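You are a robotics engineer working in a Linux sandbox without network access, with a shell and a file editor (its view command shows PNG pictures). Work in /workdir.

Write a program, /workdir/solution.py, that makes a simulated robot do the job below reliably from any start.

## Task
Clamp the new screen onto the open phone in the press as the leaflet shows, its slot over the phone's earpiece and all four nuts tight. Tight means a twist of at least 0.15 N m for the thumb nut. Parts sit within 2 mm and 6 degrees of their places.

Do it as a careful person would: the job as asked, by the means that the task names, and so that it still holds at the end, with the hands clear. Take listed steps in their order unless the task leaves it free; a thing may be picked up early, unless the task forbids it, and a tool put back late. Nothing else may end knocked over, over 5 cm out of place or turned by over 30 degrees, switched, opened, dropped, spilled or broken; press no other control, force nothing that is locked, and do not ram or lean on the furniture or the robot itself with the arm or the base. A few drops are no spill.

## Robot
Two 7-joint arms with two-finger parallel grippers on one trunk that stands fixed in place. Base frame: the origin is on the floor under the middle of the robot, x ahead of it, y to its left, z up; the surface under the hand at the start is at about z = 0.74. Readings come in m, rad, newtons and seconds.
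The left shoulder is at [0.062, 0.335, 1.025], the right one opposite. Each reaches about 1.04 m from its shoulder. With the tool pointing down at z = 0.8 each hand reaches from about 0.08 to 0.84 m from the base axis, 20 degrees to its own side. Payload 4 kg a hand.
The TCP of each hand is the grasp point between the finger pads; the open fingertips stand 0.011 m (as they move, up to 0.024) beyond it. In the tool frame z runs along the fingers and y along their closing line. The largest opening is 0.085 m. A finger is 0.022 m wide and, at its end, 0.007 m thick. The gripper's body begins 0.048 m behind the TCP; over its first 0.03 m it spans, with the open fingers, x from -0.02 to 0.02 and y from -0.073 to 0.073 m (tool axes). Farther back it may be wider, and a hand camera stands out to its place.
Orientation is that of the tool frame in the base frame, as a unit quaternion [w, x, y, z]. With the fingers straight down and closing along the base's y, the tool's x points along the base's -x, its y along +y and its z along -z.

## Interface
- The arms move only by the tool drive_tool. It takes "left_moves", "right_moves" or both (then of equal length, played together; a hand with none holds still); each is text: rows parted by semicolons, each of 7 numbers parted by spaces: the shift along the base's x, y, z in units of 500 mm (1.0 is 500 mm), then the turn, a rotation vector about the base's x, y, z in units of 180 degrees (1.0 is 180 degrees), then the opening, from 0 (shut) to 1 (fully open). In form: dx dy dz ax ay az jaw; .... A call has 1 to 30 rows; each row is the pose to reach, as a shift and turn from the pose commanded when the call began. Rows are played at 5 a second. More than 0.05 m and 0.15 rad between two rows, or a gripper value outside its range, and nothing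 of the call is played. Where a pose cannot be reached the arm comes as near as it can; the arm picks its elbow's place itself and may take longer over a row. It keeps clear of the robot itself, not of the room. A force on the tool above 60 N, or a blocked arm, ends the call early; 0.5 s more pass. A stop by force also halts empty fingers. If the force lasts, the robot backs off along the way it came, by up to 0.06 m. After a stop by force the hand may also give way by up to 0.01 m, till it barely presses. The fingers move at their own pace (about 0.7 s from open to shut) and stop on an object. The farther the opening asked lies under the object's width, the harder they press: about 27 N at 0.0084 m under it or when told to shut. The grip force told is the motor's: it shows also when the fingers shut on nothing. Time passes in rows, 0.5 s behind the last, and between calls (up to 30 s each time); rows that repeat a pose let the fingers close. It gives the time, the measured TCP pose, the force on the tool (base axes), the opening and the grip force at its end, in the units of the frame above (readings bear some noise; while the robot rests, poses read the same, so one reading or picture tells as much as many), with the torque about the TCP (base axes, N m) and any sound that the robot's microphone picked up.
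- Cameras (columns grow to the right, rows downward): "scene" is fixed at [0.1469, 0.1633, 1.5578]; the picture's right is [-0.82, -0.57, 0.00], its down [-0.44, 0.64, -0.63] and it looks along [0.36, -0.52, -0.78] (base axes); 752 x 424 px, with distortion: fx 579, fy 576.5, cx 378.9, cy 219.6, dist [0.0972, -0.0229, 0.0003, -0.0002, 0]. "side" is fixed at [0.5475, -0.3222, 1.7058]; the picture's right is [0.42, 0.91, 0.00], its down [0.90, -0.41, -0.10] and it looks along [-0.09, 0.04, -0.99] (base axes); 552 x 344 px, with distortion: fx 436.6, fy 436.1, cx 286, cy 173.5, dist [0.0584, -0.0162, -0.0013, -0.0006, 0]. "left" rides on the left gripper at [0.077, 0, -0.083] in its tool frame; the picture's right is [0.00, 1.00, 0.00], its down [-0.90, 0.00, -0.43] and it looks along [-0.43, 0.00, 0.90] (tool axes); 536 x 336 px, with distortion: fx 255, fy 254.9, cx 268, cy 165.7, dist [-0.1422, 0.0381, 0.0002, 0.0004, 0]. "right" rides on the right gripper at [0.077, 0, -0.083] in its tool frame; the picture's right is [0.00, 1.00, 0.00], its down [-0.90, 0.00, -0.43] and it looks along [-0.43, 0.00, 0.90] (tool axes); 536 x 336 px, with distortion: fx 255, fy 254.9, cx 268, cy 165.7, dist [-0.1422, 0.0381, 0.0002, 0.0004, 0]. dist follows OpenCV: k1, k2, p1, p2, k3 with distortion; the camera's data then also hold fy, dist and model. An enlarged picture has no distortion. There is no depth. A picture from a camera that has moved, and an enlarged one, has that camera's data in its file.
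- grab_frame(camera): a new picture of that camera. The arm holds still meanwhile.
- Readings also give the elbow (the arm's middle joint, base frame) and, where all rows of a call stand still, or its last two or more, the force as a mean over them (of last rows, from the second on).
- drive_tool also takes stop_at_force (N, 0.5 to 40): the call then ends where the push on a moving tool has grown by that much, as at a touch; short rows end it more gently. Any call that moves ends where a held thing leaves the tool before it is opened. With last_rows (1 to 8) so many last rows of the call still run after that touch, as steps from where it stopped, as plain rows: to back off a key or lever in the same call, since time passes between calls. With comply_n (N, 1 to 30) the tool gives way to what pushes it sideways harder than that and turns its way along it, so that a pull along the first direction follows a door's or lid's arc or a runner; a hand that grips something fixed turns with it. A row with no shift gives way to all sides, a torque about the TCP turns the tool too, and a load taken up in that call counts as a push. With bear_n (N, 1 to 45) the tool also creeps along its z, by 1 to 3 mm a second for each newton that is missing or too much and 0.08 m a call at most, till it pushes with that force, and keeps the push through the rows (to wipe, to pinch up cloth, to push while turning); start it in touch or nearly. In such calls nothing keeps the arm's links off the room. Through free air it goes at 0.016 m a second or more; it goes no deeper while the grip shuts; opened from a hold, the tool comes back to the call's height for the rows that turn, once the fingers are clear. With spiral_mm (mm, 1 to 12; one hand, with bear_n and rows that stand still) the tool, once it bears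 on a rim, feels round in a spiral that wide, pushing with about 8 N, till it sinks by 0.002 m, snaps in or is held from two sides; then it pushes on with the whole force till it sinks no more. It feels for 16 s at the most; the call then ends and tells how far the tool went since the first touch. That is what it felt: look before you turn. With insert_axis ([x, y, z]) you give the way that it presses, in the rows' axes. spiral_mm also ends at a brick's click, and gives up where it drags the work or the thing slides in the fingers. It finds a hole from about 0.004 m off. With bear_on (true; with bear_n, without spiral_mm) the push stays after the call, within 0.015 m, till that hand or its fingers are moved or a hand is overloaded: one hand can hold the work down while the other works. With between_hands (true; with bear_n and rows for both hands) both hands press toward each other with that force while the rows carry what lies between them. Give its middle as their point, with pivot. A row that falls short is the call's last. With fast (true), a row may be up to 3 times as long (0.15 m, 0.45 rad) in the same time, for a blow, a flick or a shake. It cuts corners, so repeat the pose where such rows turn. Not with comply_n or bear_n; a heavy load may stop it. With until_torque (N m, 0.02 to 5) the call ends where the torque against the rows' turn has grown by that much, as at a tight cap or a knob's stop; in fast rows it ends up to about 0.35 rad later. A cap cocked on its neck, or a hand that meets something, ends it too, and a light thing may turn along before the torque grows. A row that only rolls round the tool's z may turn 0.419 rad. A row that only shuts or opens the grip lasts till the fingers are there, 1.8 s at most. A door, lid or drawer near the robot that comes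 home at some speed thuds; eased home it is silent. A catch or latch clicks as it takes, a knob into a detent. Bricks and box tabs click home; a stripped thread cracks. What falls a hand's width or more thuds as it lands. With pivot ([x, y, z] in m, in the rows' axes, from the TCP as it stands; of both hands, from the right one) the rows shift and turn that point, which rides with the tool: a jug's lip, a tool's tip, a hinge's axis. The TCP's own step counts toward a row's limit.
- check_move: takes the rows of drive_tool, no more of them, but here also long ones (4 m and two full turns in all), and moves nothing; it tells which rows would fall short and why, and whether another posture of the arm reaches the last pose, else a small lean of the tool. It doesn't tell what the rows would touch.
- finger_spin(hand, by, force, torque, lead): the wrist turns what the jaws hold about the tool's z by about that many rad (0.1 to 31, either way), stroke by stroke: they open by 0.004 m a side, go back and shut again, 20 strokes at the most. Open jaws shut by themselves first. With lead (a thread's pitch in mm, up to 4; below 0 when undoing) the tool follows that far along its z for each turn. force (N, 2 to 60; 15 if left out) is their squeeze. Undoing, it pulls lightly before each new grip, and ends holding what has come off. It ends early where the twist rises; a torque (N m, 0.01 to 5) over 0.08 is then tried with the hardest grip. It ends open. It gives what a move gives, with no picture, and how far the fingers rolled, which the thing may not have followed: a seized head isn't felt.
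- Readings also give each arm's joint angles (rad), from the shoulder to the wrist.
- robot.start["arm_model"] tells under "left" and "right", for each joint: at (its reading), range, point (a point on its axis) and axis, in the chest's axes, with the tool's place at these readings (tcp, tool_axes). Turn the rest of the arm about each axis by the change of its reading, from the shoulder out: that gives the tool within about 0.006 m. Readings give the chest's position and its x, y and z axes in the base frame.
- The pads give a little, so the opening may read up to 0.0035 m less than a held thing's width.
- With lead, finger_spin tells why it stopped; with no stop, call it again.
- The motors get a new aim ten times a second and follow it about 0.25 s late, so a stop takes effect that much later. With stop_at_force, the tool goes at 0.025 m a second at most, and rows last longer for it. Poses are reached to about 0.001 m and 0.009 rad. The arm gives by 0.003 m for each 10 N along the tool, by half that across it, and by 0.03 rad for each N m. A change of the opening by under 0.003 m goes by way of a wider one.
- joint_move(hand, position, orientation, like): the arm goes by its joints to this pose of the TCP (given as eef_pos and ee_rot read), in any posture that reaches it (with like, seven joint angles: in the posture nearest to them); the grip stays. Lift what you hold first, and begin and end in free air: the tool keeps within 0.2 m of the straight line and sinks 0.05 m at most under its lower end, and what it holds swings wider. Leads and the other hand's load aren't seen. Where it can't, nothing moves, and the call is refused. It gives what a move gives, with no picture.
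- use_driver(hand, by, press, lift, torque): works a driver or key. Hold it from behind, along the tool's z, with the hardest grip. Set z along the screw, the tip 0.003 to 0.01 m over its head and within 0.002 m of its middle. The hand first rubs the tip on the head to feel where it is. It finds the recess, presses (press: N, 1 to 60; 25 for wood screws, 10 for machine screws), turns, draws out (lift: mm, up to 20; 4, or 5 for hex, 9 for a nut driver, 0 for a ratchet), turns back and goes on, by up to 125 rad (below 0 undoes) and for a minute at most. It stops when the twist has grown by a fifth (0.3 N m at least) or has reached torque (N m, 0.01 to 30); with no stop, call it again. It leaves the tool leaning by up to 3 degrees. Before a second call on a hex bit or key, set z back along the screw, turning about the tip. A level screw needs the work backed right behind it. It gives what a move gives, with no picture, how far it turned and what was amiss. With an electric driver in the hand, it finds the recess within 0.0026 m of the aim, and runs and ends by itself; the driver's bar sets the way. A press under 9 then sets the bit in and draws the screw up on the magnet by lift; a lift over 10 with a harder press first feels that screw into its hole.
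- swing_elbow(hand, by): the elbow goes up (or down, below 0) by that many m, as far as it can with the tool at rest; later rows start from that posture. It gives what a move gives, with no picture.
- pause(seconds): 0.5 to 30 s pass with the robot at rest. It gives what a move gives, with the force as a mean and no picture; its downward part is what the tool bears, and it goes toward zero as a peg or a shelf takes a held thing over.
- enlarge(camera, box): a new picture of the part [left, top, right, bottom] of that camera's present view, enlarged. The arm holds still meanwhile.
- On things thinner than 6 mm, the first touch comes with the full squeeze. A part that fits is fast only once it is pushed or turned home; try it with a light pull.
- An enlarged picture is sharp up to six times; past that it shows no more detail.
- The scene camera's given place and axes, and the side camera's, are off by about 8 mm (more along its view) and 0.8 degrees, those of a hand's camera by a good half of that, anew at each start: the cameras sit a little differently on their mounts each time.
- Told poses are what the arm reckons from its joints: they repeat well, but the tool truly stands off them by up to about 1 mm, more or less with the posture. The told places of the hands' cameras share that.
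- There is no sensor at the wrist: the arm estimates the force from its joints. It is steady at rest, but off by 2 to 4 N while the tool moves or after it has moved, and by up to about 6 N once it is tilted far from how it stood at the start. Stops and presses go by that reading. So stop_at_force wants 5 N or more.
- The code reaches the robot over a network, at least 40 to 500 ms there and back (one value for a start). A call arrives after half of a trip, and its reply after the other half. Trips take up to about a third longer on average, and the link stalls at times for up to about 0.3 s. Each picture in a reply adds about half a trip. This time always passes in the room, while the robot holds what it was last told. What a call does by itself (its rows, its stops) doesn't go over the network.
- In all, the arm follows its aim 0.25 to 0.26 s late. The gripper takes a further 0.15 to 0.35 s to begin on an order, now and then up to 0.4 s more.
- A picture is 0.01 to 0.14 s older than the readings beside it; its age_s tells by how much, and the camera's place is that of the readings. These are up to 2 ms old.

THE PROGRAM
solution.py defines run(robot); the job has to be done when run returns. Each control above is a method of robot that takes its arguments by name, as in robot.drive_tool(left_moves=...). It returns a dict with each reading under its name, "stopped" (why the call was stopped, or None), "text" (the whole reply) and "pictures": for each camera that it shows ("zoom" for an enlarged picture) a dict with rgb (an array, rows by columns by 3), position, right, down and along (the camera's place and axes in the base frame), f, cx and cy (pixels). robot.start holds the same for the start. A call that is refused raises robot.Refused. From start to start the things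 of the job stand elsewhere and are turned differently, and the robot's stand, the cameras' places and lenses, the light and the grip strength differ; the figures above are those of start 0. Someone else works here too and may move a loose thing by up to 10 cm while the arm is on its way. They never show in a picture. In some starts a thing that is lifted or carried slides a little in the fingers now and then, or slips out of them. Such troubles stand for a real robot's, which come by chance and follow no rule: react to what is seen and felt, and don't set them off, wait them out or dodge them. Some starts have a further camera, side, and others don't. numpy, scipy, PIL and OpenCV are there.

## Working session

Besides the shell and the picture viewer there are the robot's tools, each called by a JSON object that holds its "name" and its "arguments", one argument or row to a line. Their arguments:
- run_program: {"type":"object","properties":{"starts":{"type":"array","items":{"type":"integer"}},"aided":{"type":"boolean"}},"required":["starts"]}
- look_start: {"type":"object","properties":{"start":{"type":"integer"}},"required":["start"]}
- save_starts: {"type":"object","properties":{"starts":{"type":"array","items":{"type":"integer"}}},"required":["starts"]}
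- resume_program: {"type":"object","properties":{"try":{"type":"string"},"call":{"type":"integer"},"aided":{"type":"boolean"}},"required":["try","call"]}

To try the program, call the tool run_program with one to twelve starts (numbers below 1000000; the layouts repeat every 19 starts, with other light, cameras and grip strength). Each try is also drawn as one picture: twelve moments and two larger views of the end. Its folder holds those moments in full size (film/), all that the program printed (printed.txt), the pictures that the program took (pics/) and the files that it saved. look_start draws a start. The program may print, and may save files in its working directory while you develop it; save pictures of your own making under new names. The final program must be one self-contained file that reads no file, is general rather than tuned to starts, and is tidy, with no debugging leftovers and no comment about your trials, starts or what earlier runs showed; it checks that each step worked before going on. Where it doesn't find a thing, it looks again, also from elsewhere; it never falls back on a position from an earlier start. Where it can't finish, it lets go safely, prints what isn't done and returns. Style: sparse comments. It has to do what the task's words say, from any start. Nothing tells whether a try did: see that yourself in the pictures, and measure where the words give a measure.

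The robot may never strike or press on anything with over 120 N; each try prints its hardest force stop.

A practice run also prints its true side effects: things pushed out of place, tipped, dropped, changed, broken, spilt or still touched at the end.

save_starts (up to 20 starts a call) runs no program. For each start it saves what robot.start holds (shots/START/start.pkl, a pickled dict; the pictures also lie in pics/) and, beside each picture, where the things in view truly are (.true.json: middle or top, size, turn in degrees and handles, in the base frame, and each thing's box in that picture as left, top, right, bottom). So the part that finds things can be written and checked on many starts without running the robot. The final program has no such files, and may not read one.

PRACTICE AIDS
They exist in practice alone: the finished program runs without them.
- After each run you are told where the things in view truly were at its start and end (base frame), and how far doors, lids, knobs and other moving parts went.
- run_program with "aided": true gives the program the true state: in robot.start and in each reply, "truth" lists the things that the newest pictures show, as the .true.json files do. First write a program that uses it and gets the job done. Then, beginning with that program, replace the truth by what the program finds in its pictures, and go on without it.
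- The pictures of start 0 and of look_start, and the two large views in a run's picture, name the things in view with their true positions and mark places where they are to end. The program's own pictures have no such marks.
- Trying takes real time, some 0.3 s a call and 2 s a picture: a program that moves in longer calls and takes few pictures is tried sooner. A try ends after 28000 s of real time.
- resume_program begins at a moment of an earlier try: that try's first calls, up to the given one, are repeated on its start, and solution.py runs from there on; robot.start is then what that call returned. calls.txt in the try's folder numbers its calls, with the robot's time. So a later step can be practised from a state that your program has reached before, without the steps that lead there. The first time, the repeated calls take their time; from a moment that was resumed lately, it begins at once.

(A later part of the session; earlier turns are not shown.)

```bash
cd /workdir && cat src/e_arm.py src/f_setup.py src/g_grasp.py
```

```text
def hand_hull(opening):
    """Outer points of the fingers (the first eight), the gripper's body and the camera, in the tool frame."""
    half, tip = opening / 2, fingertip(opening)
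    points = [(0.011, half + 0.008, tip), (-0.011, half + 0.008, tip), (0.017, half + 0.028, tip - 0.035),
              (-0.017, half + 0.028, tip - 0.035), (0.02, 0.06 + 0.3 * half, -0.06), (-0.02, 0.06 + 0.3 * half, -0.06),
              (0.105, 0.02, -0.078), (0.075, 0.02, -0.066), (0.092, 0.047, -0.122), (-0.06, 0.022, -0.075)]
    return np.array([(x, side * y, z) for x, y, z in points for side in (-1, 1)])


class Bench:
    """The press, the wall on its right, the leaflet leaning behind it and the box to the left of that."""

    def __init__(self, frame):
        self.frame = frame
        self.wall, self.leaflet, self.left = -0.243, 0.115, 0.255

    def at(self, x, y, z, yaw=0.0):
        return self.frame @ flat(x, y, z, yaw)

    def height(self, T):
        return T[2, 3] - self.frame[2, 3]

    def clearance(self, points):
        x, y, z = apply(inv(self.frame), points).T
        z = z + PLATE_HEIGHT
        leaflet = 0.777 * (self.leaflet - x) + 0.63 * z
        crate = np.max([self.leaflet - 0.01 - x, self.left + 0.015 - y, z - 0.08], axis=0)
        return np.min([y - self.wall, leaflet, crate], axis=0)


class Arm:
    def __init__(self, robot, side):
        start = robot.start
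        self.robot, self.side, self.reply = robot, side, start
        self.model = {k: np.array(v) for k, v in start["arm_model"][side].items()}
        self.chest = pose(start["chest position"])
        self.chest[:3, :3] = np.array(start["chest axes"]).T
        self.shoulder = apply(self.chest, self.model["point"][1])
        self.aim, self.jaw = self.tool, min(self.opening, MAX_OPENING)
        self.lens = View(start["pictures"][side])
        self.camera, self.mount = inv(self.tool) @ self.lens.told, np.eye(4)
        self.bench, self.load = None, np.zeros((0, 3))

    def read(self, name):
        return np.array(self.reply[self.side + "_" + name])

    @property
    def tool(self):
        return pose(self.read("eef_pos"), Rotation.from_quat(np.roll(self.read("ee_rot"), -1)).as_rotvec())

    @property
    def opening(self):
        return float(self.read("opening"))

    @property
    def tips(self):
        """The height of the fingertips' lowest corner."""
        return apply(self.tool, hand_hull(self.opening)[:4])[:, 2].min()

    @property
    def lowest(self):
        """The height of the lowest corner of the fingertips and their load."""
        return apply(self.tool, self.load)[:, 2].min(initial=self.tips)

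    @property
    def grips(self):
        return self.read("grasp_force") > 5

    def heading(self, point):
        return np.arctan2(*(point - self.shoulder)[1::-1])

    def stretch(self, T):
        return np.linalg.norm(apply(T, (0, 0, -WRIST)) - self.shoulder)

    def forward(self, joints):
        """The tool's pose, and each joint's point and axis."""
        T, points, axes = self.chest, [], []
        for point, axis, angle in zip(self.model["point"], unit(self.model["axis"]), joints - self.model["at"]):
            points.append(apply(T, point))
            axes.append(T[:3, :3] @ axis)
            T = T @ pose(point, axis * angle) @ pose(-point)
        tool = pose(self.model["tcp"])
        tool[:3, :3] = self.model["tool_axes"].T
        return T @ tool, np.array(points), np.array(axes)

    def solve(self, T, swing):
        """Joint angles for T with the elbow up, and swung inward by that angle."""
        sign = np.sign(self.model["axis"][0][2])
        heading = self.heading(apply(T, (0, 0, -WRIST))) - yaw_of(self.chest)
        roll = (yaw_of(T) - yaw_of(self.chest) - heading) % (2 * np.pi) - np.pi
        joints = np.array([sign * heading + swing, 0.7, swing, 1.4, 0, 1.0, sign * roll])
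        for _ in range(40):
            now, points, axes = self.forward(joints)
            error = np.r_[T[:3, 3] - now[:3, 3], 0.3 * rotvec(T @ inv(now))]
            if np.abs(error).max() < 1e-4:
                joints[6] = (joints[6] + np.pi) % (2 * np.pi) - np.pi
                return joints
            J = np.r_[np.cross(axes, now[:3, 3] - points).T, 0.3 * axes.T] * (np.arange(7) != 2)
            change = J.T @ np.linalg.solve(J @ J.T + 1e-5 * np.eye(6), error)
            joints += change * min(1, 0.3 / np.abs(change).max())
            joints[3] = max(joints[3], 0.05)
        return None

    def margins(self, joints, opening=None):
        """The room from hand, load, wrist and elbow to the bench's surroundings, and their lowest height."""
        tool, points, _ = self.forward(joints)
        hull = apply(tool, np.vstack([hand_hull(opening or self.jaw), self.load]))
        if self.bench is None:
            return 1.0, hull[:, 2].min()
        links = apply(inv(self.bench.frame), points[[3, 5]])[:, 1] - self.bench.wall - (0.11, 0.06)
        return min(self.bench.clearance(hull).min(), links.min()), hull[:, 2].min()

    def posture(self, T, swings=(0.3, 0.6, 0.9, 0.0, 1.2)):
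        """Joint angles for T within the joints' ranges and with the elbow off the wall, or None."""
        if self.stretch(T) > FULL_REACH:
            return None
        low, high = self.model["range"].T
        for swing in swings:
            joints = self.solve(T, swing)
            if joints is None or (joints < low + 0.07).any() or (joints > high - 0.07).any():
                continue
            elbow = self.forward(joints)[1][3]
            if self.bench is None or apply(inv(self.bench.frame), elbow)[1] > self.bench.wall + 0.13:
                return joints
        return None

    def within_reach(self, T, pivot, reach=REACH - 0.005):
        """T, leaning about the pivot toward the shoulder as far as the arm needs."""
        axis = unit(np.cross(UP, self.shoulder - pivot))
        for lean in np.radians(np.arange(46)):
            leaning = pose(pivot, axis * lean) @ pose(-pivot) @ T
            if self.stretch(leaning) < reach:
                break
        return leaning

    def route(self, goal):
        """Postures that lead to the goal, if any; with a detour where the direct way sags or nears the wall."""
        start = self.read("joint angles")
        middle = (start + goal) / 2
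        enough = np.min([self.margins(start), self.margins(goal), (0.015, TABLE + 0.09)], axis=0)
        detours = sorted(itertools.product((0, 0.2, -0.2, 0.45, -0.45, 0.8, -0.8), (0, 0.02, 0.05, 0.12, 0.25)),
                         key=lambda d: abs(d[0]) + 3 * d[1])
        best = np.inf, None
        for turn, lift in detours:
            route = [middle + np.r_[turn, -lift * np.sign(middle[1]), np.zeros(5)], goal][not (turn or lift):]
            path = np.vstack([np.linspace(a, b, 9) for a, b in zip([start] + route, route)])
            lack = (enough - np.min([self.margins(joints) for joints in path], axis=0)).max()
            best = min(best, (lack, route), key=lambda option: option[0])
            if lack < 0.002:
                break
        return best[1] if best[0] < 0.015 else []

    def travel(self, T):
        """Goes to T by the joints. False if there is no clear way or the arm was stopped."""
        goal = self.posture(T)
        route = [] if goal is None else self.route(goal)
        for joints in route:
            P = T if joints is goal else self.forward(joints)[0]
            rotation = np.roll(Rotation.from_matrix(P[:3, :3]).as_quat(), 1)
            try:
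                self.reply = self.robot.joint_move(hand=self.side, position=P[:3, 3].tolist(),
                                                   orientation=rotation.tolist(), like=joints.tolist())
            except self.robot.Refused:
                log(" REFUSED", _tb.format_exc()[-300:])
                return False
            self.aim = self.tool if self.reply["stopped"] else P
            if self.reply["stopped"]:
                log(" STOPPED", self.reply["stopped"])
                return False
        log(" NOWAY", goal, T) if not route else None
        return bool(route)

    def drive(self, poses, **options):
        """Plays one row for each pose. False if the call was stopped."""
        start = self.aim
        rows = [np.r_[(P[:3, 3] - start[:3, 3]) / 0.5, rotvec(P @ inv(start)) / np.pi, self.jaw / MAX_OPENING]
                for P in poses]
        text = ";".join(" ".join("%.6f" % value for value in row) for row in rows)
        self.reply = self.robot.drive_tool(**{self.side + "_moves": text}, **options)
        stop = self.reply["stopped"] or ""
        self.aim = self.tool if stop or "bear_n" in options else poses[-1]
        if "row's line" in stop:
            way = unit(poses[-1][:3, 3] - start[:3, 3])
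            self.aim = pose(start[:3, 3] + way * (way @ (self.tool - start)[:3, 3]), rotvec(poses[-1]))
        return not stop

    def go(self, T, step=0.02, hold=0, **options):
        shift, turn = (T - self.aim)[:3, 3], rotvec(T @ inv(self.aim))
        count = int(np.clip(np.ceil(max(np.linalg.norm(shift) / step, np.linalg.norm(turn) / 0.1)), 1, 30 - hold))
        base = pose(turn=rotvec(self.aim))
        poses = [pose(self.aim[:3, 3] + shift * t, turn * t) @ base for t in np.arange(1, count + 1) / count]
        return self.drive(poses + [T] * hold, **options)

    def set_jaw(self, opening, hold=1):
        self.jaw = float(np.clip(opening, 0, MAX_OPENING))
        return self.go(self.aim, hold=hold)

    def settle(self, T, arm_length=0.0, tolerance=0.5 * MM):
        """Goes to T, and approaches it anew while the joints' play leaves the tool too far off."""
        done = self.go(T, hold=1)
        for angle in (0, 3, 1.5, 4.5, 0.7):
            error = np.linalg.norm((self.tool - T)[:2, 3]) + arm_length * abs(rotvec(self.tool @ inv(T))[2])
            if not done or error < tolerance:
                break
            aside = pose(T[:3, 3] + np.array([np.cos(angle), np.sin(angle), 2]) * 2 * MM, (0, 0, 0.03 * np.cos(angle)))
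            done = self.drive([aside @ pose(turn=rotvec(T))] * 2 + [T] * 2)
        return done

    def feel_down(self, distance, force=6.0, step=1.2 * MM):
        """Lowers the tool until it touches. True if it did."""
        return not self.go(raised(self.aim, -distance), step, stop_at_force=force)

    def look(self, points=None):
        """The hand camera's picture, enlarged to take in the points."""
        if points is None:
            picture = self.robot.grab_frame(camera=self.side)["pictures"][self.side]
        else:
            self.lens.T = self.tool @ self.camera @ self.mount
            uv, size = self.lens.project(points), self.lens.size
            half = size / 2 * np.clip(((np.ptp(uv, axis=0) + 16) / size).max(), 0.2, 0.98)
            middle = np.clip((uv.min(0) + uv.max(0)) / 2, half, size - half)
            corners = [int(v) for v in np.r_[middle - half, middle + half]]
            picture = self.robot.enlarge(camera=self.side, box=corners)["pictures"]["zoom"]
        return View(picture, self.tool, self.opening, self.mount)


def spot_press(view, middle=(0.5, 0.0), span=(0.7, 0.95), cell=3 * MM, heights=(0,)):
    """The press in a view, facing away from the robot, with its score."""
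    charts = (Map(view, flat(0, 0, TABLE + PLATE_HEIGHT + PRESS.face + height), np.subtract(middle, span),
                  np.add(middle, span), cell) for height in heights)
    score, T = max((match(chart, PRESS)[0] for chart in charts), key=lambda found: found[0])
    return score, T @ flat(0, 0, 0, np.pi * (T[:2, 0] @ T[:2, 3] < 0))


def find_press(robot, arms):
    """Looks in the start's pictures first, then from other places with each hand."""
    by_side = {arm.side: arm for arm in arms}
    views = [View(picture, by_side[name].tool, by_side[name].opening) if name in by_side else View(picture)
             for name, picture in robot.start["pictures"].items()]
    score, T = max((spot_press(view) for view in views), key=lambda found: found[0])
    for (x, y), arm in itertools.product(((0.4, 0.25), (0.55, 0.3), (0.4, 0.08), (0.3, 0.3)), arms):
        if score > 0.5:
            break
        arm.go(pose((x, y * np.sign(arm.shoulder[1]), 1.1)) @ pose(turn=rotvec(arm.aim)), 0.04)
        views = [arm.look(), View(robot.grab_frame(camera="scene")["pictures"]["scene"])]
        score, T = max((spot_press(view) for view in views), key=lambda found: found[0])
    if score <= 0.5:
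        raise Trouble("the press is nowhere to be seen")
    return T


def park(idle, working, bench):
    """Draws the idle hand back to its own shoulder if it is near the other arm's way."""
    zone = [bench.at(x, y, 0)[:2, 3] for x in (-0.2, 0.1) for y in (-0.17, 0.05, 0.27)]
    way = np.vstack([np.linspace(working.shoulder[:2], point, 12) for point in zone])
    place = np.array([0.27, 1.02 * idle.shoulder[1], max(1.08, idle.tool[2, 3])])
    room, room_there = (np.linalg.norm(way - point[:2], axis=1).min() for point in (idle.tool[:3, 3], place))
    if room > min(0.4, room_there) or bench.clearance([place])[0] < 0.14 and room > 0.2:
        return
    yaw = yaw_of(idle.tool) + idle.heading(place) - idle.heading(idle.tool[:3, 3])
    if not any(idle.travel(flat(*place, yaw + turn) @ DOWN) for turn in (0, 1, -1)) and room < 0.2:
        raise Trouble("the idle arm can't get out of the way")


def calibrate(arm, bench):
    """Finds the press and the camera's true seat together, from views all around and a touch."""
    heading = arm.heading(bench.frame[:3, 3])
    side = np.sign((yaw_of(arm.tool) - heading + np.pi) % (2 * np.pi) - np.pi) or 1.0
    views, seen, slack = [], [], (15, 15, 0.1, 0.05, 0.05, 4)
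    for height, turn, aside in ((0.17, 0.7, 0), (0.09, 1.6, 0.05), (0.09, 2.9, -0.06), (0.09, 3.4, 0.06),
                                (0.09, 4.7, -0.05)):
        x, y, z = bench.frame[:3, 3]
        T = flat(x, y, z + height, heading + side * turn) @ DOWN @ pose((0, aside, 0))
        if not arm.travel(arm.within_reach(T, T[:3, 3])):
            continue
        view = arm.look(PRESS.corners(bench.frame, 0.005 if seen else 0.04))
        score, T = spot_press(view, (x, y), (0.17, 0.17), 1.5 * MM, (0,) if seen else (0, -0.011, 0.011))
        T, agree = fit(PRESS, [view], T, (5, 5, 8, 1.5, 1.5, 4), (4, 3, 2, 1))
        log("press view", score, agree, T)
        if score > 0.4 and agree > 0.3:
            views.append(view)
            seen.append(inv(view.T) @ T)
            bench.frame, _, arm.mount = fit(PRESS, views, flat(*T[:2, 3], z, yaw_of(T)), slack, (1.5, 1.5, 1), seen)
    if len(views) < 3:
        raise Trouble("the press is not seen well enough")
    if not arm.travel(bench.at(0, 0, 0.06, np.pi) @ DOWN):
        raise Trouble("the arm has no way to the press")
    arm.set_jaw(0.02)
    arm.go(bench.at(0, 0, 0.012 + fingertip(0.02), np.pi) @ DOWN)
    if not arm.feel_down(0.024):
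        raise Trouble("the press's plate is not where it was seen")
    bench.frame[2, 3] = arm.tips
    arm.go(bench.at(0, 0, 0.075, np.pi) @ DOWN)
    bench.frame, agree, arm.mount = fit(PRESS, views, bench.frame, slack, (1.5, 1.5, 1, 0.7, 0.6), seen)
    log("press", agree, bench.frame, "mount", arm.mount)
    if agree < 0.4:
        raise Trouble("the press is not seen well enough")


def gaze(arm, point, distance, yaw):
    """Brings the hand camera to look at a point from that far, turned as near to yaw as there is room."""
    for turn in (0, 0.6, -0.6, 1.3, -1.3, 2.0, -2.0):
        T = flat(0, 0, 0, yaw + turn) @ DOWN
        T[:3, 3] = point - apply(T @ arm.camera, (0, -0.12 * distance, distance))
        T = arm.within_reach(T, point)
        joints = arm.posture(T)
        if joints is not None and arm.margins(joints, MAX_OPENING)[0] > 0.01 and arm.travel(T):
            return arm.jaw == MAX_OPENING or arm.set_jaw(MAX_OPENING)
    return False


HOVER, CARRY = 0.065, 0.045
LEANS = sorted(itertools.product((0, 3, -3, 6, -6, 10, -10, 15, -15, 20, -20, 25, -25, 30, -30, 35, -35),
                                 (0, 2, -2, 5, -5, 10, -10)), key=lambda lean: abs(lean[0]) + 3 * abs(lean[1]))


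def grip_pose(kind, yaw, pitch, roll, height, shift):
    """The tool in the part's frame, with the fingertips' lowest corner that high over its underside."""
    pitch, roll = np.radians((pitch, roll))
    G = pose(turn=(0, pitch, 0)) @ pose(turn=(roll, 0, 0)) @ DOWN
    tips = apply(G, hand_hull(kind.width)[:4])
    corner = np.sign(pitch) * max(0, 0.011 - (kind.size[2] - height) / (3 * abs(np.tan(pitch)) + 1e-9)) * np.cos(pitch)
    G[:3, 3] = shift - tips[:, 0].mean() - corner, -tips[:, 1].mean(), height - tips[:, 2].min()
    return flat(0, 0, 0, yaw) @ G


def finger_room(points, tool, width, margin):
    """How far each finger can stand off a part of that width before it meets one of the points."""
    x, y, z = apply(inv(tool), points).T
    height = fingertip(width) - z
    near = (height > 0) & (np.abs(x) < np.interp(height, (0.022, 0.028), (0.011, 0.019)) + margin)
    thickness = np.interp(height, (0.003, 0.01, 0.022, 0.03, 0.06), (0.0075, 0.0125, 0.014, 0.028, 0.031))
    room = np.abs(y) - thickness - width / 2
    return np.array([room[near & (side * y > width / 2 - 0.003)].min(initial=0.02) for side in (-1, 1)])


def strain(arm, T):
    """What it costs to hold the tool at T: a stretched or folded arm, a wrist far from its middle."""
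    roll = (yaw_of(T) - arm.heading(T[:3, 3])) % (2 * np.pi) - np.pi
    stretch = arm.stretch(T)
    if not LEAST_REACH < stretch < FULL_REACH:
        return np.inf
    return 200 * max(0, stretch - REACH + 0.008, LEAST_REACH + 0.015 - stretch) + 0.15 * roll ** 2


def turns(kind, place):
    """The poses that count as the same place."""
    return [place @ flat(0, 0, 0, yaw) for yaw in np.arange(0, 6.28, kind.period or np.pi / 6)]


def feasible(arm, T, opening):
    """Whether the hand has room at T, with its body above the studs' height."""
    joints = arm.posture(T)
    body = apply(T, hand_hull(opening)[8:])[:, 2].min() - arm.bench.frame[2, 3]
    return joints is not None and body > STUD_TOP + 0.002 and arm.margins(joints, opening)[0] > -0.002


def cramped(arm, kind, tool):
    """Whether the fingers that hold a part there lack room between the press's guides and studs."""
    posts = apply(arm.bench.frame, PRESS.tops[PRESS.tops[:, 2] > 0.001])
    return kind not in DISC and finger_room(posts, tool, kind.width, 0).min() < 0.003


def best_turn(arm, kind, hold, place):
    """The place, turned so that the hand can best bring a part there that it holds at hold; or None."""
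    options = sorted(turns(kind, place), key=lambda P: strain(arm, raised(P @ inv(hold), 0.03)))
    return next((P for P in options if not cramped(arm, kind, P @ inv(hold))
                 and feasible(arm, P @ inv(hold), kind.width + 0.006)
                 and arm.posture(raised(P @ inv(hold), CARRY - arm.bench.height(P))) is not None), None)


def plan_grasp(arm, kind, T, obstacles, place):
    """The cheapest grasp of a part at T that also serves at its place: (cost, tool in its frame, opening) or None."""
    obstacles = obstacles[np.linalg.norm(obstacles[:, :2] - T[:2, 3], axis=1) < 0.1]
    options = []
    for yaw in np.arange(0, 6.28, np.pi if kind.period else np.pi / 12):
        leans = []
        for pitch, roll in LEANS:
            if (kind.width + 0.015) * abs(np.sin(np.radians(roll))) < 0.65 * (kind.size[2] - kind.grips[0]):
                G = grip_pose(kind, yaw, pitch, roll, kind.grips[0], 0)
                clearance = arm.bench.clearance(apply(T @ G, hand_hull(kind.width + 0.008))).min()
                cost = (0.1 * abs(pitch) + 0.3 * abs(roll) + 200 * max(0, 0.006 - clearance)
                        + max(strain(arm, raised(T @ G, up)) for up in (0, HOVER))
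                        + min(strain(arm, raised(P @ G, 0.03)) for P in turns(kind, place)[::1 + 2 * (not kind.period)])
                        + 0.2 * np.linalg.norm(rotvec(T @ G @ inv(arm.aim))))
                leans.append((cost, pitch, roll))
            if len(leans) > 4 and min(leans)[0] < 0.1 * abs(pitch) + 0.3 * abs(roll):
                break
        for (cost, pitch, roll), height, shift in itertools.product(sorted(leans)[:3], kind.grips, kind.shifts):
            G = grip_pose(kind, yaw, pitch, roll, height, shift)
            room, wide = (finger_room(obstacles, T @ G, kind.width, margin) for margin in (0.8 * MM, 3 * MM))
            if room.min() > 1.2 * MM and cost < np.inf:
                gaps = np.minimum(room / 2, 4 * MM)
                gaps = np.minimum(gaps, gaps.min() + 3 * MM)
                cost += (500 * np.maximum(0, 7 * MM - room).sum() + 150 * np.clip(7 * MM - wide, 0, 7 * MM).sum()
                         + 500 * (height - kind.grips[0]) + 2 * abs(shift) / kind.shifts.max())
                options.append((cost, G @ pose((0, (gaps[1] - gaps[0]) / 2, 0)), kind.width + gaps.sum()))
    for cost, G, opening in sorted(options, key=lambda option: option[0])[:60]:
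        if (feasible(arm, T @ G, opening) and arm.posture(raised(T @ G, HOVER)) is not None
                and best_turn(arm, kind, inv(G), place) is not None):
            return cost, G, opening
    return None


def plan_push(arm, kind, T, obstacles, place):
    """A push with shut fingers after which a part can be gripped: (cost, tool at its start, shift) or None."""
    options = []
    for length in (0.025, 0.05, 0.012):
        for side, slant, flip in itertools.product(range(4), (0, 0.55, -0.55), (0, np.pi)):
            half = kind.size[side % 2] / 2
            edge = T @ flat(0, 0, 0, side * np.pi / 2) @ pose((-half, 0, 0))
            along, aside = length * np.cos(slant), length * np.sin(slant)
            shift = edge[:3, :3] @ (along + 0.004, aside, 0)
            tips = edge @ flat(-0.015, 0, max(0.001, kind.size[2] - 0.005), flip)
            start = arm.within_reach(raised(tips @ DOWN, fingertip(0) + HOVER), tips[:3, 3] + HOVER * UP)
            start = raised(start, tips[2, 3] - apply(start, hand_hull(0)[:4])[:, 2].min())
            way = [pose(shift * t) @ start for t in (0, 0.5, 1)]
            # The pushed side follows the fingers while the far side trails.
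            turn = -np.arctan2(aside, 2 * half) * (half > 0.02)
            after = edge @ flat(along, aside, 0, turn) @ inv(edge) @ T
            x, y, _ = apply(inv(after), obstacles).T
            overlap = -box(x, y, *np.outer(kind.size[:2] / 2, (-1, 1)).ravel(), kind.size[1] / 2.1).min()
            if (overlap < 2 * MM and arm.bench.clearance(kind.corners(after)).min() > 0.003
                    and min(finger_room(obstacles, P, 0, 2 * MM).min() for P in way) > MM
                    and all(feasible(arm, P, MM) for P in way + [raised(start, HOVER)])):
                grasp = plan_grasp(arm, kind, after, obstacles, place)
                options += [(grasp[0] + strain(arm, start), start, shift)] if grasp else []
        if options:
            return min(options, key=lambda option: option[0])
    return None


def plan_tip(arm, kind, T, obstacles):
    """Tool poses that swing a fallen nut a quarter turn toward upright, and its pose after that; or None."""
    disc, hull = DISC[kind], hand_hull(kind.width + 0.008)
    faces = ConvexHull(hull).equations
    ways = [(np.pi, -1), (0, 1)] if kind is ON_EDGE else itertools.product(np.arange(12) * np.pi / 6, (-1, 1))
    options = []
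    for yaw, sense in ways:
        middle, pitches = T @ flat(0, 0, disc, yaw), np.radians(4 + sense * np.linspace(-45, 45, 16))
        slope = abs(pitches[0])
        # The pads take the disc near their lowest corner, which just clears the mat.
        offset = np.sign(pitches[0]) * (0.011 - (disc - 0.0005 - 0.002 * np.cos(slope)) / np.sin(slope))
        grip = DOWN @ pose((offset, 0, 0.002 - fingertip(kind.width)))
        poses = [middle @ pose(turn=(0, pitch, 0)) @ grip for pitch in pitches]
        room = min((apply(inv(P), obstacles[::3]) @ faces[:, :3].T + faces[:, 3]).max(1).min() for P in poses[::5])
        _, y, z = np.vstack([apply(inv(arm.bench.frame) @ P, hull) for P in poses[::15]]).T
        if room > 0.006 and band(y[z < 0.012], -0.065, arm.bench.left + 0.02).all():
            poses[1:] = [raised(P, 0.02 - disc) for P in poses[1:]]
            after = middle @ flat(0, 0, -disc, np.pi * (sense < 0))
            options.append((max(strain(arm, P) for P in poses[::5]), poses, after))
    for cost, poses, after in sorted(options, key=lambda option: option[0]):
        postures = (arm.posture(P, (0.3, 0.6)) for P in [raised(poses[0], HOVER)] + poses[::5])
        if cost < np.inf and all(q is not None and arm.margins(q, kind.width + 0.008)[0] > 0.01 for q in postures):
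            return poses, after
    return None
```

```bash
cd /workdir && sed -n 1,330p src/h_job.py
```

```text
PHONE_LEVEL, SCREEN_LEVEL, RIM_LEVEL, BAR_LEVEL, NUT_LEVEL = np.array([4, 11, 12.6, 13.1, 31]) * MM
GAZES = [(0.0, -0.04), (0.0, 0.16), (-0.12, 0.16), (-0.12, -0.04),
         (-0.06, -0.12), (-0.17, 0.06), (-0.06, 0.28), (0.04, 0.06), (-0.06, 0.06)]
SPOTS = [(x, y) for x in (-0.16, -0.12, -0.07, -0.02, 0.03) for y in (0, 0.05, 0.11, 0.15, 0.19, 0.22)
         if x < -0.1 or y > 0.1]
SLIDES = list(itertools.product((0, 0.13, -0.13, 0.28, -0.28), (0, 6), (0, 6, -6, 13, -13)))
SQUEEZE, PITCH, TWIST = 8.5 * MM, 1 * MM, 0.22


class Part:
    def __init__(self, kind, T, view=None, askew=False):
        self.kind, self.T, self.view, self.askew = kind, T, view, askew

    def distance(self, T):
        return np.linalg.norm((self.T - T)[:2, 3])

    def coincides(self, other, view):
        """Whether both lie at one place, or on one line of sight."""
        a, b = (apply(part.T, (0, 0, self.kind.face)) - view.T[:3, 3] for part in (self, other))
        return min(self.distance(other.T), np.linalg.norm(a * b[2] / a[2] - b)) < 0.8 * self.kind.width


def squared(kind, hold):
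    """A part's pose in the tool frame once the pads have centred it and turned it flush."""
    across = np.array([0, np.sign(hold[1, 1]) if kind.period else 1, 0])
    up = unit(hold[:3, 2] * (1, 0, 1))
    T = pose(hold[:3, 3] * (1, 0, 1))
    T[:3, :3] = np.c_[np.cross(across, up), across, up]
    return T


def mismatch(kind, T, goal):
    """How far a corner of a part at T lies sideways from where it would at the goal."""
    return np.abs(kind.corners(inv(goal) @ T) - kind.corners(np.eye(4)))[:, :2].max()


class Job:
    def __init__(self, arm, bench):
        self.arm, self.bench = arm, bench
        self.loose, self.fitted, self.missed = [], [], []
        self.held = self.hold = None

    def wanted(self, kind):
        return kind.count - sum(part.kind is kind for part in self.fitted)

    def known(self, kind):
        return [part for part in self.loose if part.kind.name == kind.name]

    def misses(self, part):
        """How often a part of this kind was fetched from there in vain."""
        return sum(other.kind.name == part.kind.name and part.distance(other.T) < 0.012 for other in self.missed)

    def lacks(self, kind):
        return sum(self.misses(part) < 3 for part in self.known(kind)) < self.wanted(kind)

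    def notice(self, view, middle=(-0.08, 0.08), span=(0.22, 0.33), strays=()):
        """Updates the loose parts from a view, keeping what it doesn't show. Strays may lie at any height."""
        plate = self.bench.frame[2, 3]
        for kind in filter(self.wanted, PARTS):
            guesses = [(part.kind, part.T, True) for part in self.known(kind)]
            layers = [(kind, level) for level in ((-0.012, 0.0, 0.013, 0.025) if kind in strays else (kind.rest,))]
            for form, level in layers + [(ON_EDGE, ON_EDGE.rest)] * (kind is NUT and kind in strays):
                chart = Map(view, raised(self.bench.frame, level + form.face), np.subtract(middle, span),
                            np.add(middle, span), 1.5 * MM)
                guesses += [(form, T, False) for score, T in match(chart, form, kind.count + 2) if score > 0.35]
            rated = [(*recognise(view, form, T, plate, expected), form) for form, T, expected in guesses]
            seen = [Part(form, T, view) for sure, T, form in sorted(rated, key=lambda found: -found[0])
                    if sure > 0.42 and self.bench.clearance(T[:3, 3]) > -0.01]
            fitted, kept = [part for part in self.fitted if part.kind is kind], []
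            for part in seen + self.known(kind):
                if not any(part.coincides(other, view) for other in fitted + kept):
                    kept.append(part)
            if len(kept) > self.wanted(kind):
                kept = [p for p in kept if p in seen or not view.sees(view.project(kind.corners(p.T))).all()]
            self.loose = [part for part in self.loose if part.kind.name != kind.name] + kept
            log("  notice", kind.name, len(kept), sorted([round(float(r[0]), 2) for r in rated if r[0]])[::-1][:6], *[("EDGE" if p.kind is ON_EDGE else "HUB" if p.kind is HUB_UP else "") + show(inv(self.bench.frame) @ p.T) for p in kept if p.view is view])

    def search(self, kinds, near=None):
        """Looks from one place after another until all parts of these kinds are known."""
        points = [self.bench.at(x, y, 0)[:3, 3] for x, y in GAZES]
        self.rise(0.07)
        for turn, point in itertools.product((0, 0.7), ([] if near is None else [near]) + points):
            missing = list(filter(self.lacks, kinds))
            if not missing:
                break
            if gaze(self.arm, point, 0.29 - 0.1 * turn, yaw_of(self.bench.frame) + np.pi + turn):
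                self.notice(self.arm.look(), strays=missing if turn or near is not None else ())

    def obstacles(self, but=None):
        tops = [apply(part.T, part.kind.tops) for part in self.loose + self.fitted if part is not but]
        return np.vstack([apply(self.bench.frame, PRESS.tops)] + tops)

    @property
    def ceiling(self):
        """The height over the plate at which things are carried."""
        return self.obstacles()[:, 2].max() - self.bench.frame[2, 3] + CARRY - STUD_TOP

    def rise(self, height=0.0):
        """Lifts the fingertips and their load to that height over the plate, and to the ceiling at least."""
        lack = self.bench.frame[2, 3] + max(height, self.ceiling) - self.arm.lowest
        return lack < 0.001 or self.arm.go(raised(self.arm.aim, lack), 0.01)

    def hover(self, T):
        """Brings the hand over T at the ceiling's height."""
        hull = np.vstack([hand_hull(self.arm.opening), self.arm.load])
        over = raised(T, self.bench.frame[2, 3] + self.ceiling - apply(T, hull)[:, 2].min())
        self.rise()
        return self.arm.travel(self.arm.within_reach(over, over[:3, 3], FULL_REACH - 0.0005))

    def plan(self, part, place):
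        return plan_grasp(self.arm, part.kind, part.T, self.obstacles(part), part.T if part.kind is ON_EDGE else place)

    def look_again(self, part):
        """The part as the hand's camera sees it now, or None if it is gone from there."""
        view = self.arm.look()
        self.notice(view, apply(inv(self.bench.frame), part.T[:3, 3])[:2], (0.17, 0.17))
        seen = [other for other in self.known(part.kind) if other.view is view]
        return min(seen, key=lambda other: other.distance(part.T), default=None)

    def forget(self, part):
        self.loose = [other for other in self.loose if other is not part]

    def approach(self, part, place):
        """Hovers over a part until it is seen to lie under the hand. Gives the part and its grasp, or None."""
        arm = self.arm
        grasp = self.plan(part, place)
        for _ in range(4):
            self.rise()
            there = grasp and arm.set_jaw(grasp[2]) and arm.travel(raised(part.T @ grasp[1], HOVER))
            if not there:
                there = gaze(arm, part.T[:3, 3], 0.18, yaw_of(self.bench.frame) + np.pi)
            found = self.look_again(part) if there else None
            self.forget(part)
            if found is None:
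                self.missed += [part] * 2
                return None
            part, grasp = found, self.plan(found, place)
            log(" grasp", grasp and grasp[0], grasp and grasp[1], grasp and grasp[2])
            if grasp is None or grasp[0] > 3 and self.misses(part) == 2:
                self.make_room(part, place)
                return None
            change = inv(arm.aim) @ raised(part.T @ grasp[1], HOVER)
            if np.linalg.norm(change[:3, 3]) < 0.025 and np.linalg.norm(rotvec(change)) < 0.3:
                return part, grasp
        return None

    def make_room(self, part, place):
        """Pushes a part that can't be gripped where it lies."""
        arm = self.arm
        push = plan_push(arm, part.kind, part.T, self.obstacles(part), place)
        log(" push", push and push[0], push and inv(self.bench.frame) @ push[1], push and push[2])
        if push is None:
            return
        _, start, shift = push
        arm.set_jaw(0.001)
        if arm.travel(raised(start, HOVER)) and arm.go(raised(start, 0.012), 0.005, stop_at_force=8):
            arm.settle(arm.aim)
            if not arm.feel_down(0.012, 7):
                arm.go(pose(shift) @ start, 0.002, stop_at_force=12)
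                arm.go(pose(-0.003 * unit(shift)) @ arm.aim)
        self.forget(part)

    def inspect(self, part, grasp):
        """Lowers the open fingers to just above a part and looks. Gives the part as seen from there, or None."""
        arm, kind, (_, G, opening) = self.arm, part.kind, grasp
        target = part.T @ G
        above = kind.size[2] + 0.005 - apply(G, hand_hull(kind.width)[:4])[:, 2].min()
        arm.jaw = opening
        if not (arm.go(raised(target, HOVER)) and arm.go(raised(target, above), 0.005, stop_at_force=10)):
            return None
        view = arm.look(kind.corners(part.T, 0.008))
        self.forget(part)
        if kind in DISC:
            agree, kind, T = identify_nut(view, apply(part.T, DISC[kind] * UP))
        else:
            T, agree = refit(kind, view, part.T, (3, 3, 2, 1, 1, 3))
        log(" low look", agree, T is not None and inv(self.bench.frame) @ T, "EDGE" if kind is ON_EDGE else "HUB" if kind is HUB_UP else "")
        keep(view, kind or NUT, T if kind else part.T)
        if agree < 0.5:
            return None
        seen = Part(kind, levelled(kind, T), view, kind in DISC and tilt_of(T) > 0.12)
        if not kind.period:
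            seen.T = flat(*seen.T[:3, 3], yaw_of(part.T))
        return seen

    def pick(self, part, grasp):
        """Takes the part under the fingers and lifts it. True if it is then seen to sit square in the hand."""
        arm, kind, (_, G, opening) = self.arm, part.kind, grasp
        above = kind.size[2] + 0.003 - apply(G, hand_hull(kind.width)[:4])[:, 2].min()
        arm.jaw = opening
        arm.settle(raised(part.T @ G, above), 0.02)
        if arm.feel_down(above, 7):
            log(" touched", arm.tips - part.T[2, 3])
            if arm.tips > part.T[2, 3] + max(0.75 * kind.size[2] - 0.001, 0.001):
                return False
            arm.go(raised(arm.aim, fingertip(kind.width) - fingertip(opening) + 0.0003))
        arm.set_jaw(kind.width - SQUEEZE, 2)
        log(" closed", arm.opening, arm.read("grasp_force"), inv(arm.tool) @ part.T)
        self.held, self.hold = part, squared(kind, inv(arm.tool) @ part.T)
        if abs(arm.opening - kind.width + 0.001) > 0.0035 or not (self.see_hold(search=False) or kind in DISC):
            self.let_go(opening)
            return False
        arm.load = kind.corners(self.hold)
        start, height = arm.aim, max(0.012, self.bench.frame[2, 3] + self.ceiling - arm.lowest)
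        arm.drive([raised(start, up) for up in np.r_[np.arange(0.002, 0.011, 0.002), np.linspace(0.01, height, 8)[1:]]])
        return not part.askew and self.see_hold()

    def tip(self, nut):
        """Swings a fallen nut a quarter turn toward upright. False if there is no room for that where it lies."""
        arm = self.arm
        plan = plan_tip(arm, nut.kind, nut.T, self.obstacles())
        log(" tip", plan and inv(self.bench.frame) @ plan[0][0], plan and inv(self.bench.frame) @ plan[0][-1])
        if plan is None:
            return False
        poses, after = plan
        self.rise(0.055)
        arm.set_jaw(NUT.width + 0.008)
        if arm.travel(raised(poses[0], HOVER)) and arm.go(raised(poses[0], 0.006), 0.005, stop_at_force=10):
            arm.settle(arm.aim)
            if arm.feel_down(0.006, 7):
                arm.go(raised(arm.aim, 0.001))
            arm.set_jaw(NUT.width - SQUEEZE, 2)
            log(" tip grip", arm.opening, arm.read("grasp_force"), inv(poses[0]) @ arm.tool)
            if arm.drive([raised(arm.aim, 0.004), raised(arm.aim, 0.008)] + poses[1:]):
                arm.feel_down(0.021 - DISC[NUT], 6)
                arm.go(raised(arm.aim, 0.0003))
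                nut = Part(ON_EDGE if nut.kind is HUB_UP else NUT, after)
            log(" tip end", arm.reply["stopped"], arm.opening, inv(poses[-1]) @ arm.tool, arm.read("joint angles"))
            arm.set_jaw(NUT.width + 0.008, 2)
        self.loose.append(nut)
        return True

    def let_go(self, opening=None):
        self.arm.set_jaw(opening or self.held.kind.width + 0.007, 2)
        self.held, self.arm.load = None, np.zeros((0, 3))

    def see_hold(self, view=None, search=True):
        """Finds the held part in the hand anew. False if it is gone or isn't seen."""
        arm, kind = self.arm, self.held.kind
        if not arm.grips:
            log(" lost")
            return False
        view = view or arm.look(kind.corners(arm.tool @ self.hold, 0.012))
        best = 0.0, None
        for tip, drop, slide in SLIDES if search else SLIDES[:1]:
            guess = view.tool @ self.hold @ pose((slide * MM, 0, -drop * MM), (0, tip, 0))
            best = max(best, refit(kind, view, guess, (4, 1, 1.5, 0.5, 2, 1.5))[::-1], key=lambda found: found[0])
            if best[0] > 0.7:
                break
        log(" hold", best[0], best[0] and inv(view.tool) @ best[1], best[0] and inv(view.tool @ self.hold) @ best[1])
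        keep(view, kind, best[1] if best[0] else view.tool @ self.hold)
        if best[0] > 0.45:
            self.hold = inv(view.tool) @ best[1]
            arm.load = kind.corners(self.hold)
        return best[0] > 0.45

    def free_spot(self):
        """A place on the mat for the nut in the hand, with room to turn it over if it needs that; or None."""
        arm, kind, obstacles = self.arm, self.held.kind, self.obstacles()
        grip, spots = inv(self.hold), [self.bench.at(x, y, kind.rest) for x, y in SPOTS]
        spots = [T for T in spots if np.linalg.norm(obstacles[:, :2] - T[:2, 3], axis=1).min() > 0.032]
        for spot in sorted(spots, key=lambda T: (self.misses(Part(kind, T)), abs(arm.stretch(T @ DOWN) - 0.5))):
            for T in sorted(turns(NUT, spot), key=lambda T: strain(arm, T @ grip))[:12 if kind is ON_EDGE else 2]:
                if feasible(arm, T @ grip, arm.opening) and (kind is NUT or plan_tip(arm, kind, T, obstacles)):
                    return T
        return None

    def put_back(self):
        """Sets down what the hand holds: a nut on a free spot, anything else where it was taken from."""
        arm, part = self.arm, self.held
        if arm.grips:
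            spot = self.free_spot() if part.kind in DISC else None
            log(" spot", spot is not None and inv(self.bench.frame) @ spot)
            part = Part(part.kind, part.T if spot is None else spot)
            level = part.T @ inv(self.hold)
            if not (feasible(arm, level, arm.opening) and self.hover(level)) and arm.grips:
                self.rise()
                arm.go(pose((part.T - arm.tool @ self.hold)[:3, 3] * (1, 1, 0)) @ arm.aim)
        if arm.grips:
            arm.feel_down(arm.lowest - TABLE + 0.004, 7, 0.003)
            self.loose.append(part)
        self.let_go()

    def put(self, place, entry, floor):
        """Brings the held part to its place and lets go once it is down there.

        It may meet something from the height entry on, and the fingertips come to rest at the height floor.
        """
        arm, bench, kind = self.arm, self.bench, self.held.kind
        place = best_turn(arm, kind, self.hold, place)
        if place is None or not self.hover(place @ inv(self.hold)) or not arm.grips:
            return False
        view = arm.look(np.vstack([PRESS.corners(bench.frame), kind.corners(arm.tool @ self.hold)]))
        press, agree = fit(PRESS, [view], bench.frame, (1, 1, 0.05, 0.02, 0.02, 0.3), (1.5, 1, 0.6))
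        log(" local press", agree, inv(bench.frame) @ press)
        if agree > 0.2 and kind is not SCREEN:
            place = press @ inv(bench.frame) @ place
        over, fresh, tries = entry + 0.003 - bench.height(place), True, 0
        while tries < 5 and self.see_hold(view):
            target, view = place @ inv(self.hold), None
            if cramped(arm, kind, target) or tilt_of(inv(arm.aim) @ target) > 0.35:
                return False
            tries += 0.5
            if fresh or mismatch(kind, arm.tool @ self.hold, place) > (0.6 + 0.2 * tries) * MM:
                arm.go(raised(target, max(over, arm.aim[2, 3] - target[2, 3])))
                arm.go(raised(target, over), 0.005, stop_at_force=10)
                arm.settle(raised(target, over), kind.size[0] / 2)
                fresh = False
                continue
            arm.feel_down(arm.aim[2, 3] - target[2, 3] + 0.003, 7)
            gap = min((arm.tool @ self.hold - place)[2, 3], arm.tips - bench.frame[2, 3] - floor)
            log(" down", arm.reply["stopped"] is not None, (arm.tool @ self.hold - place)[2, 3], arm.tips - bench.frame[2, 3], inv(place) @ arm.tool @ self.hold, arm.read("contact_force"))
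            if gap < 1.6 * MM and arm.grips:
                if kind is SCREEN:
                    # The phone's rim deflects the fingertips while the screen still hangs above it.
                    arm.settle(raised(target, (arm.aim - target)[2, 3] + 0.0008), kind.size[0] / 2)
                    log(" recentred", inv(place) @ arm.tool @ self.hold)
                else:
                    arm.go(raised(arm.aim, 0.0002))
                self.let_go()
                return True
            arm.go(raised(arm.aim, target[2, 3] + over - arm.aim[2, 3]), 0.005)
            fresh = True
        return False

    def confirm(self, kind, place, guess=None):
        """The part, if it is seen at its place; the screen may still ride on the phone's rim."""
        arm = self.arm
```

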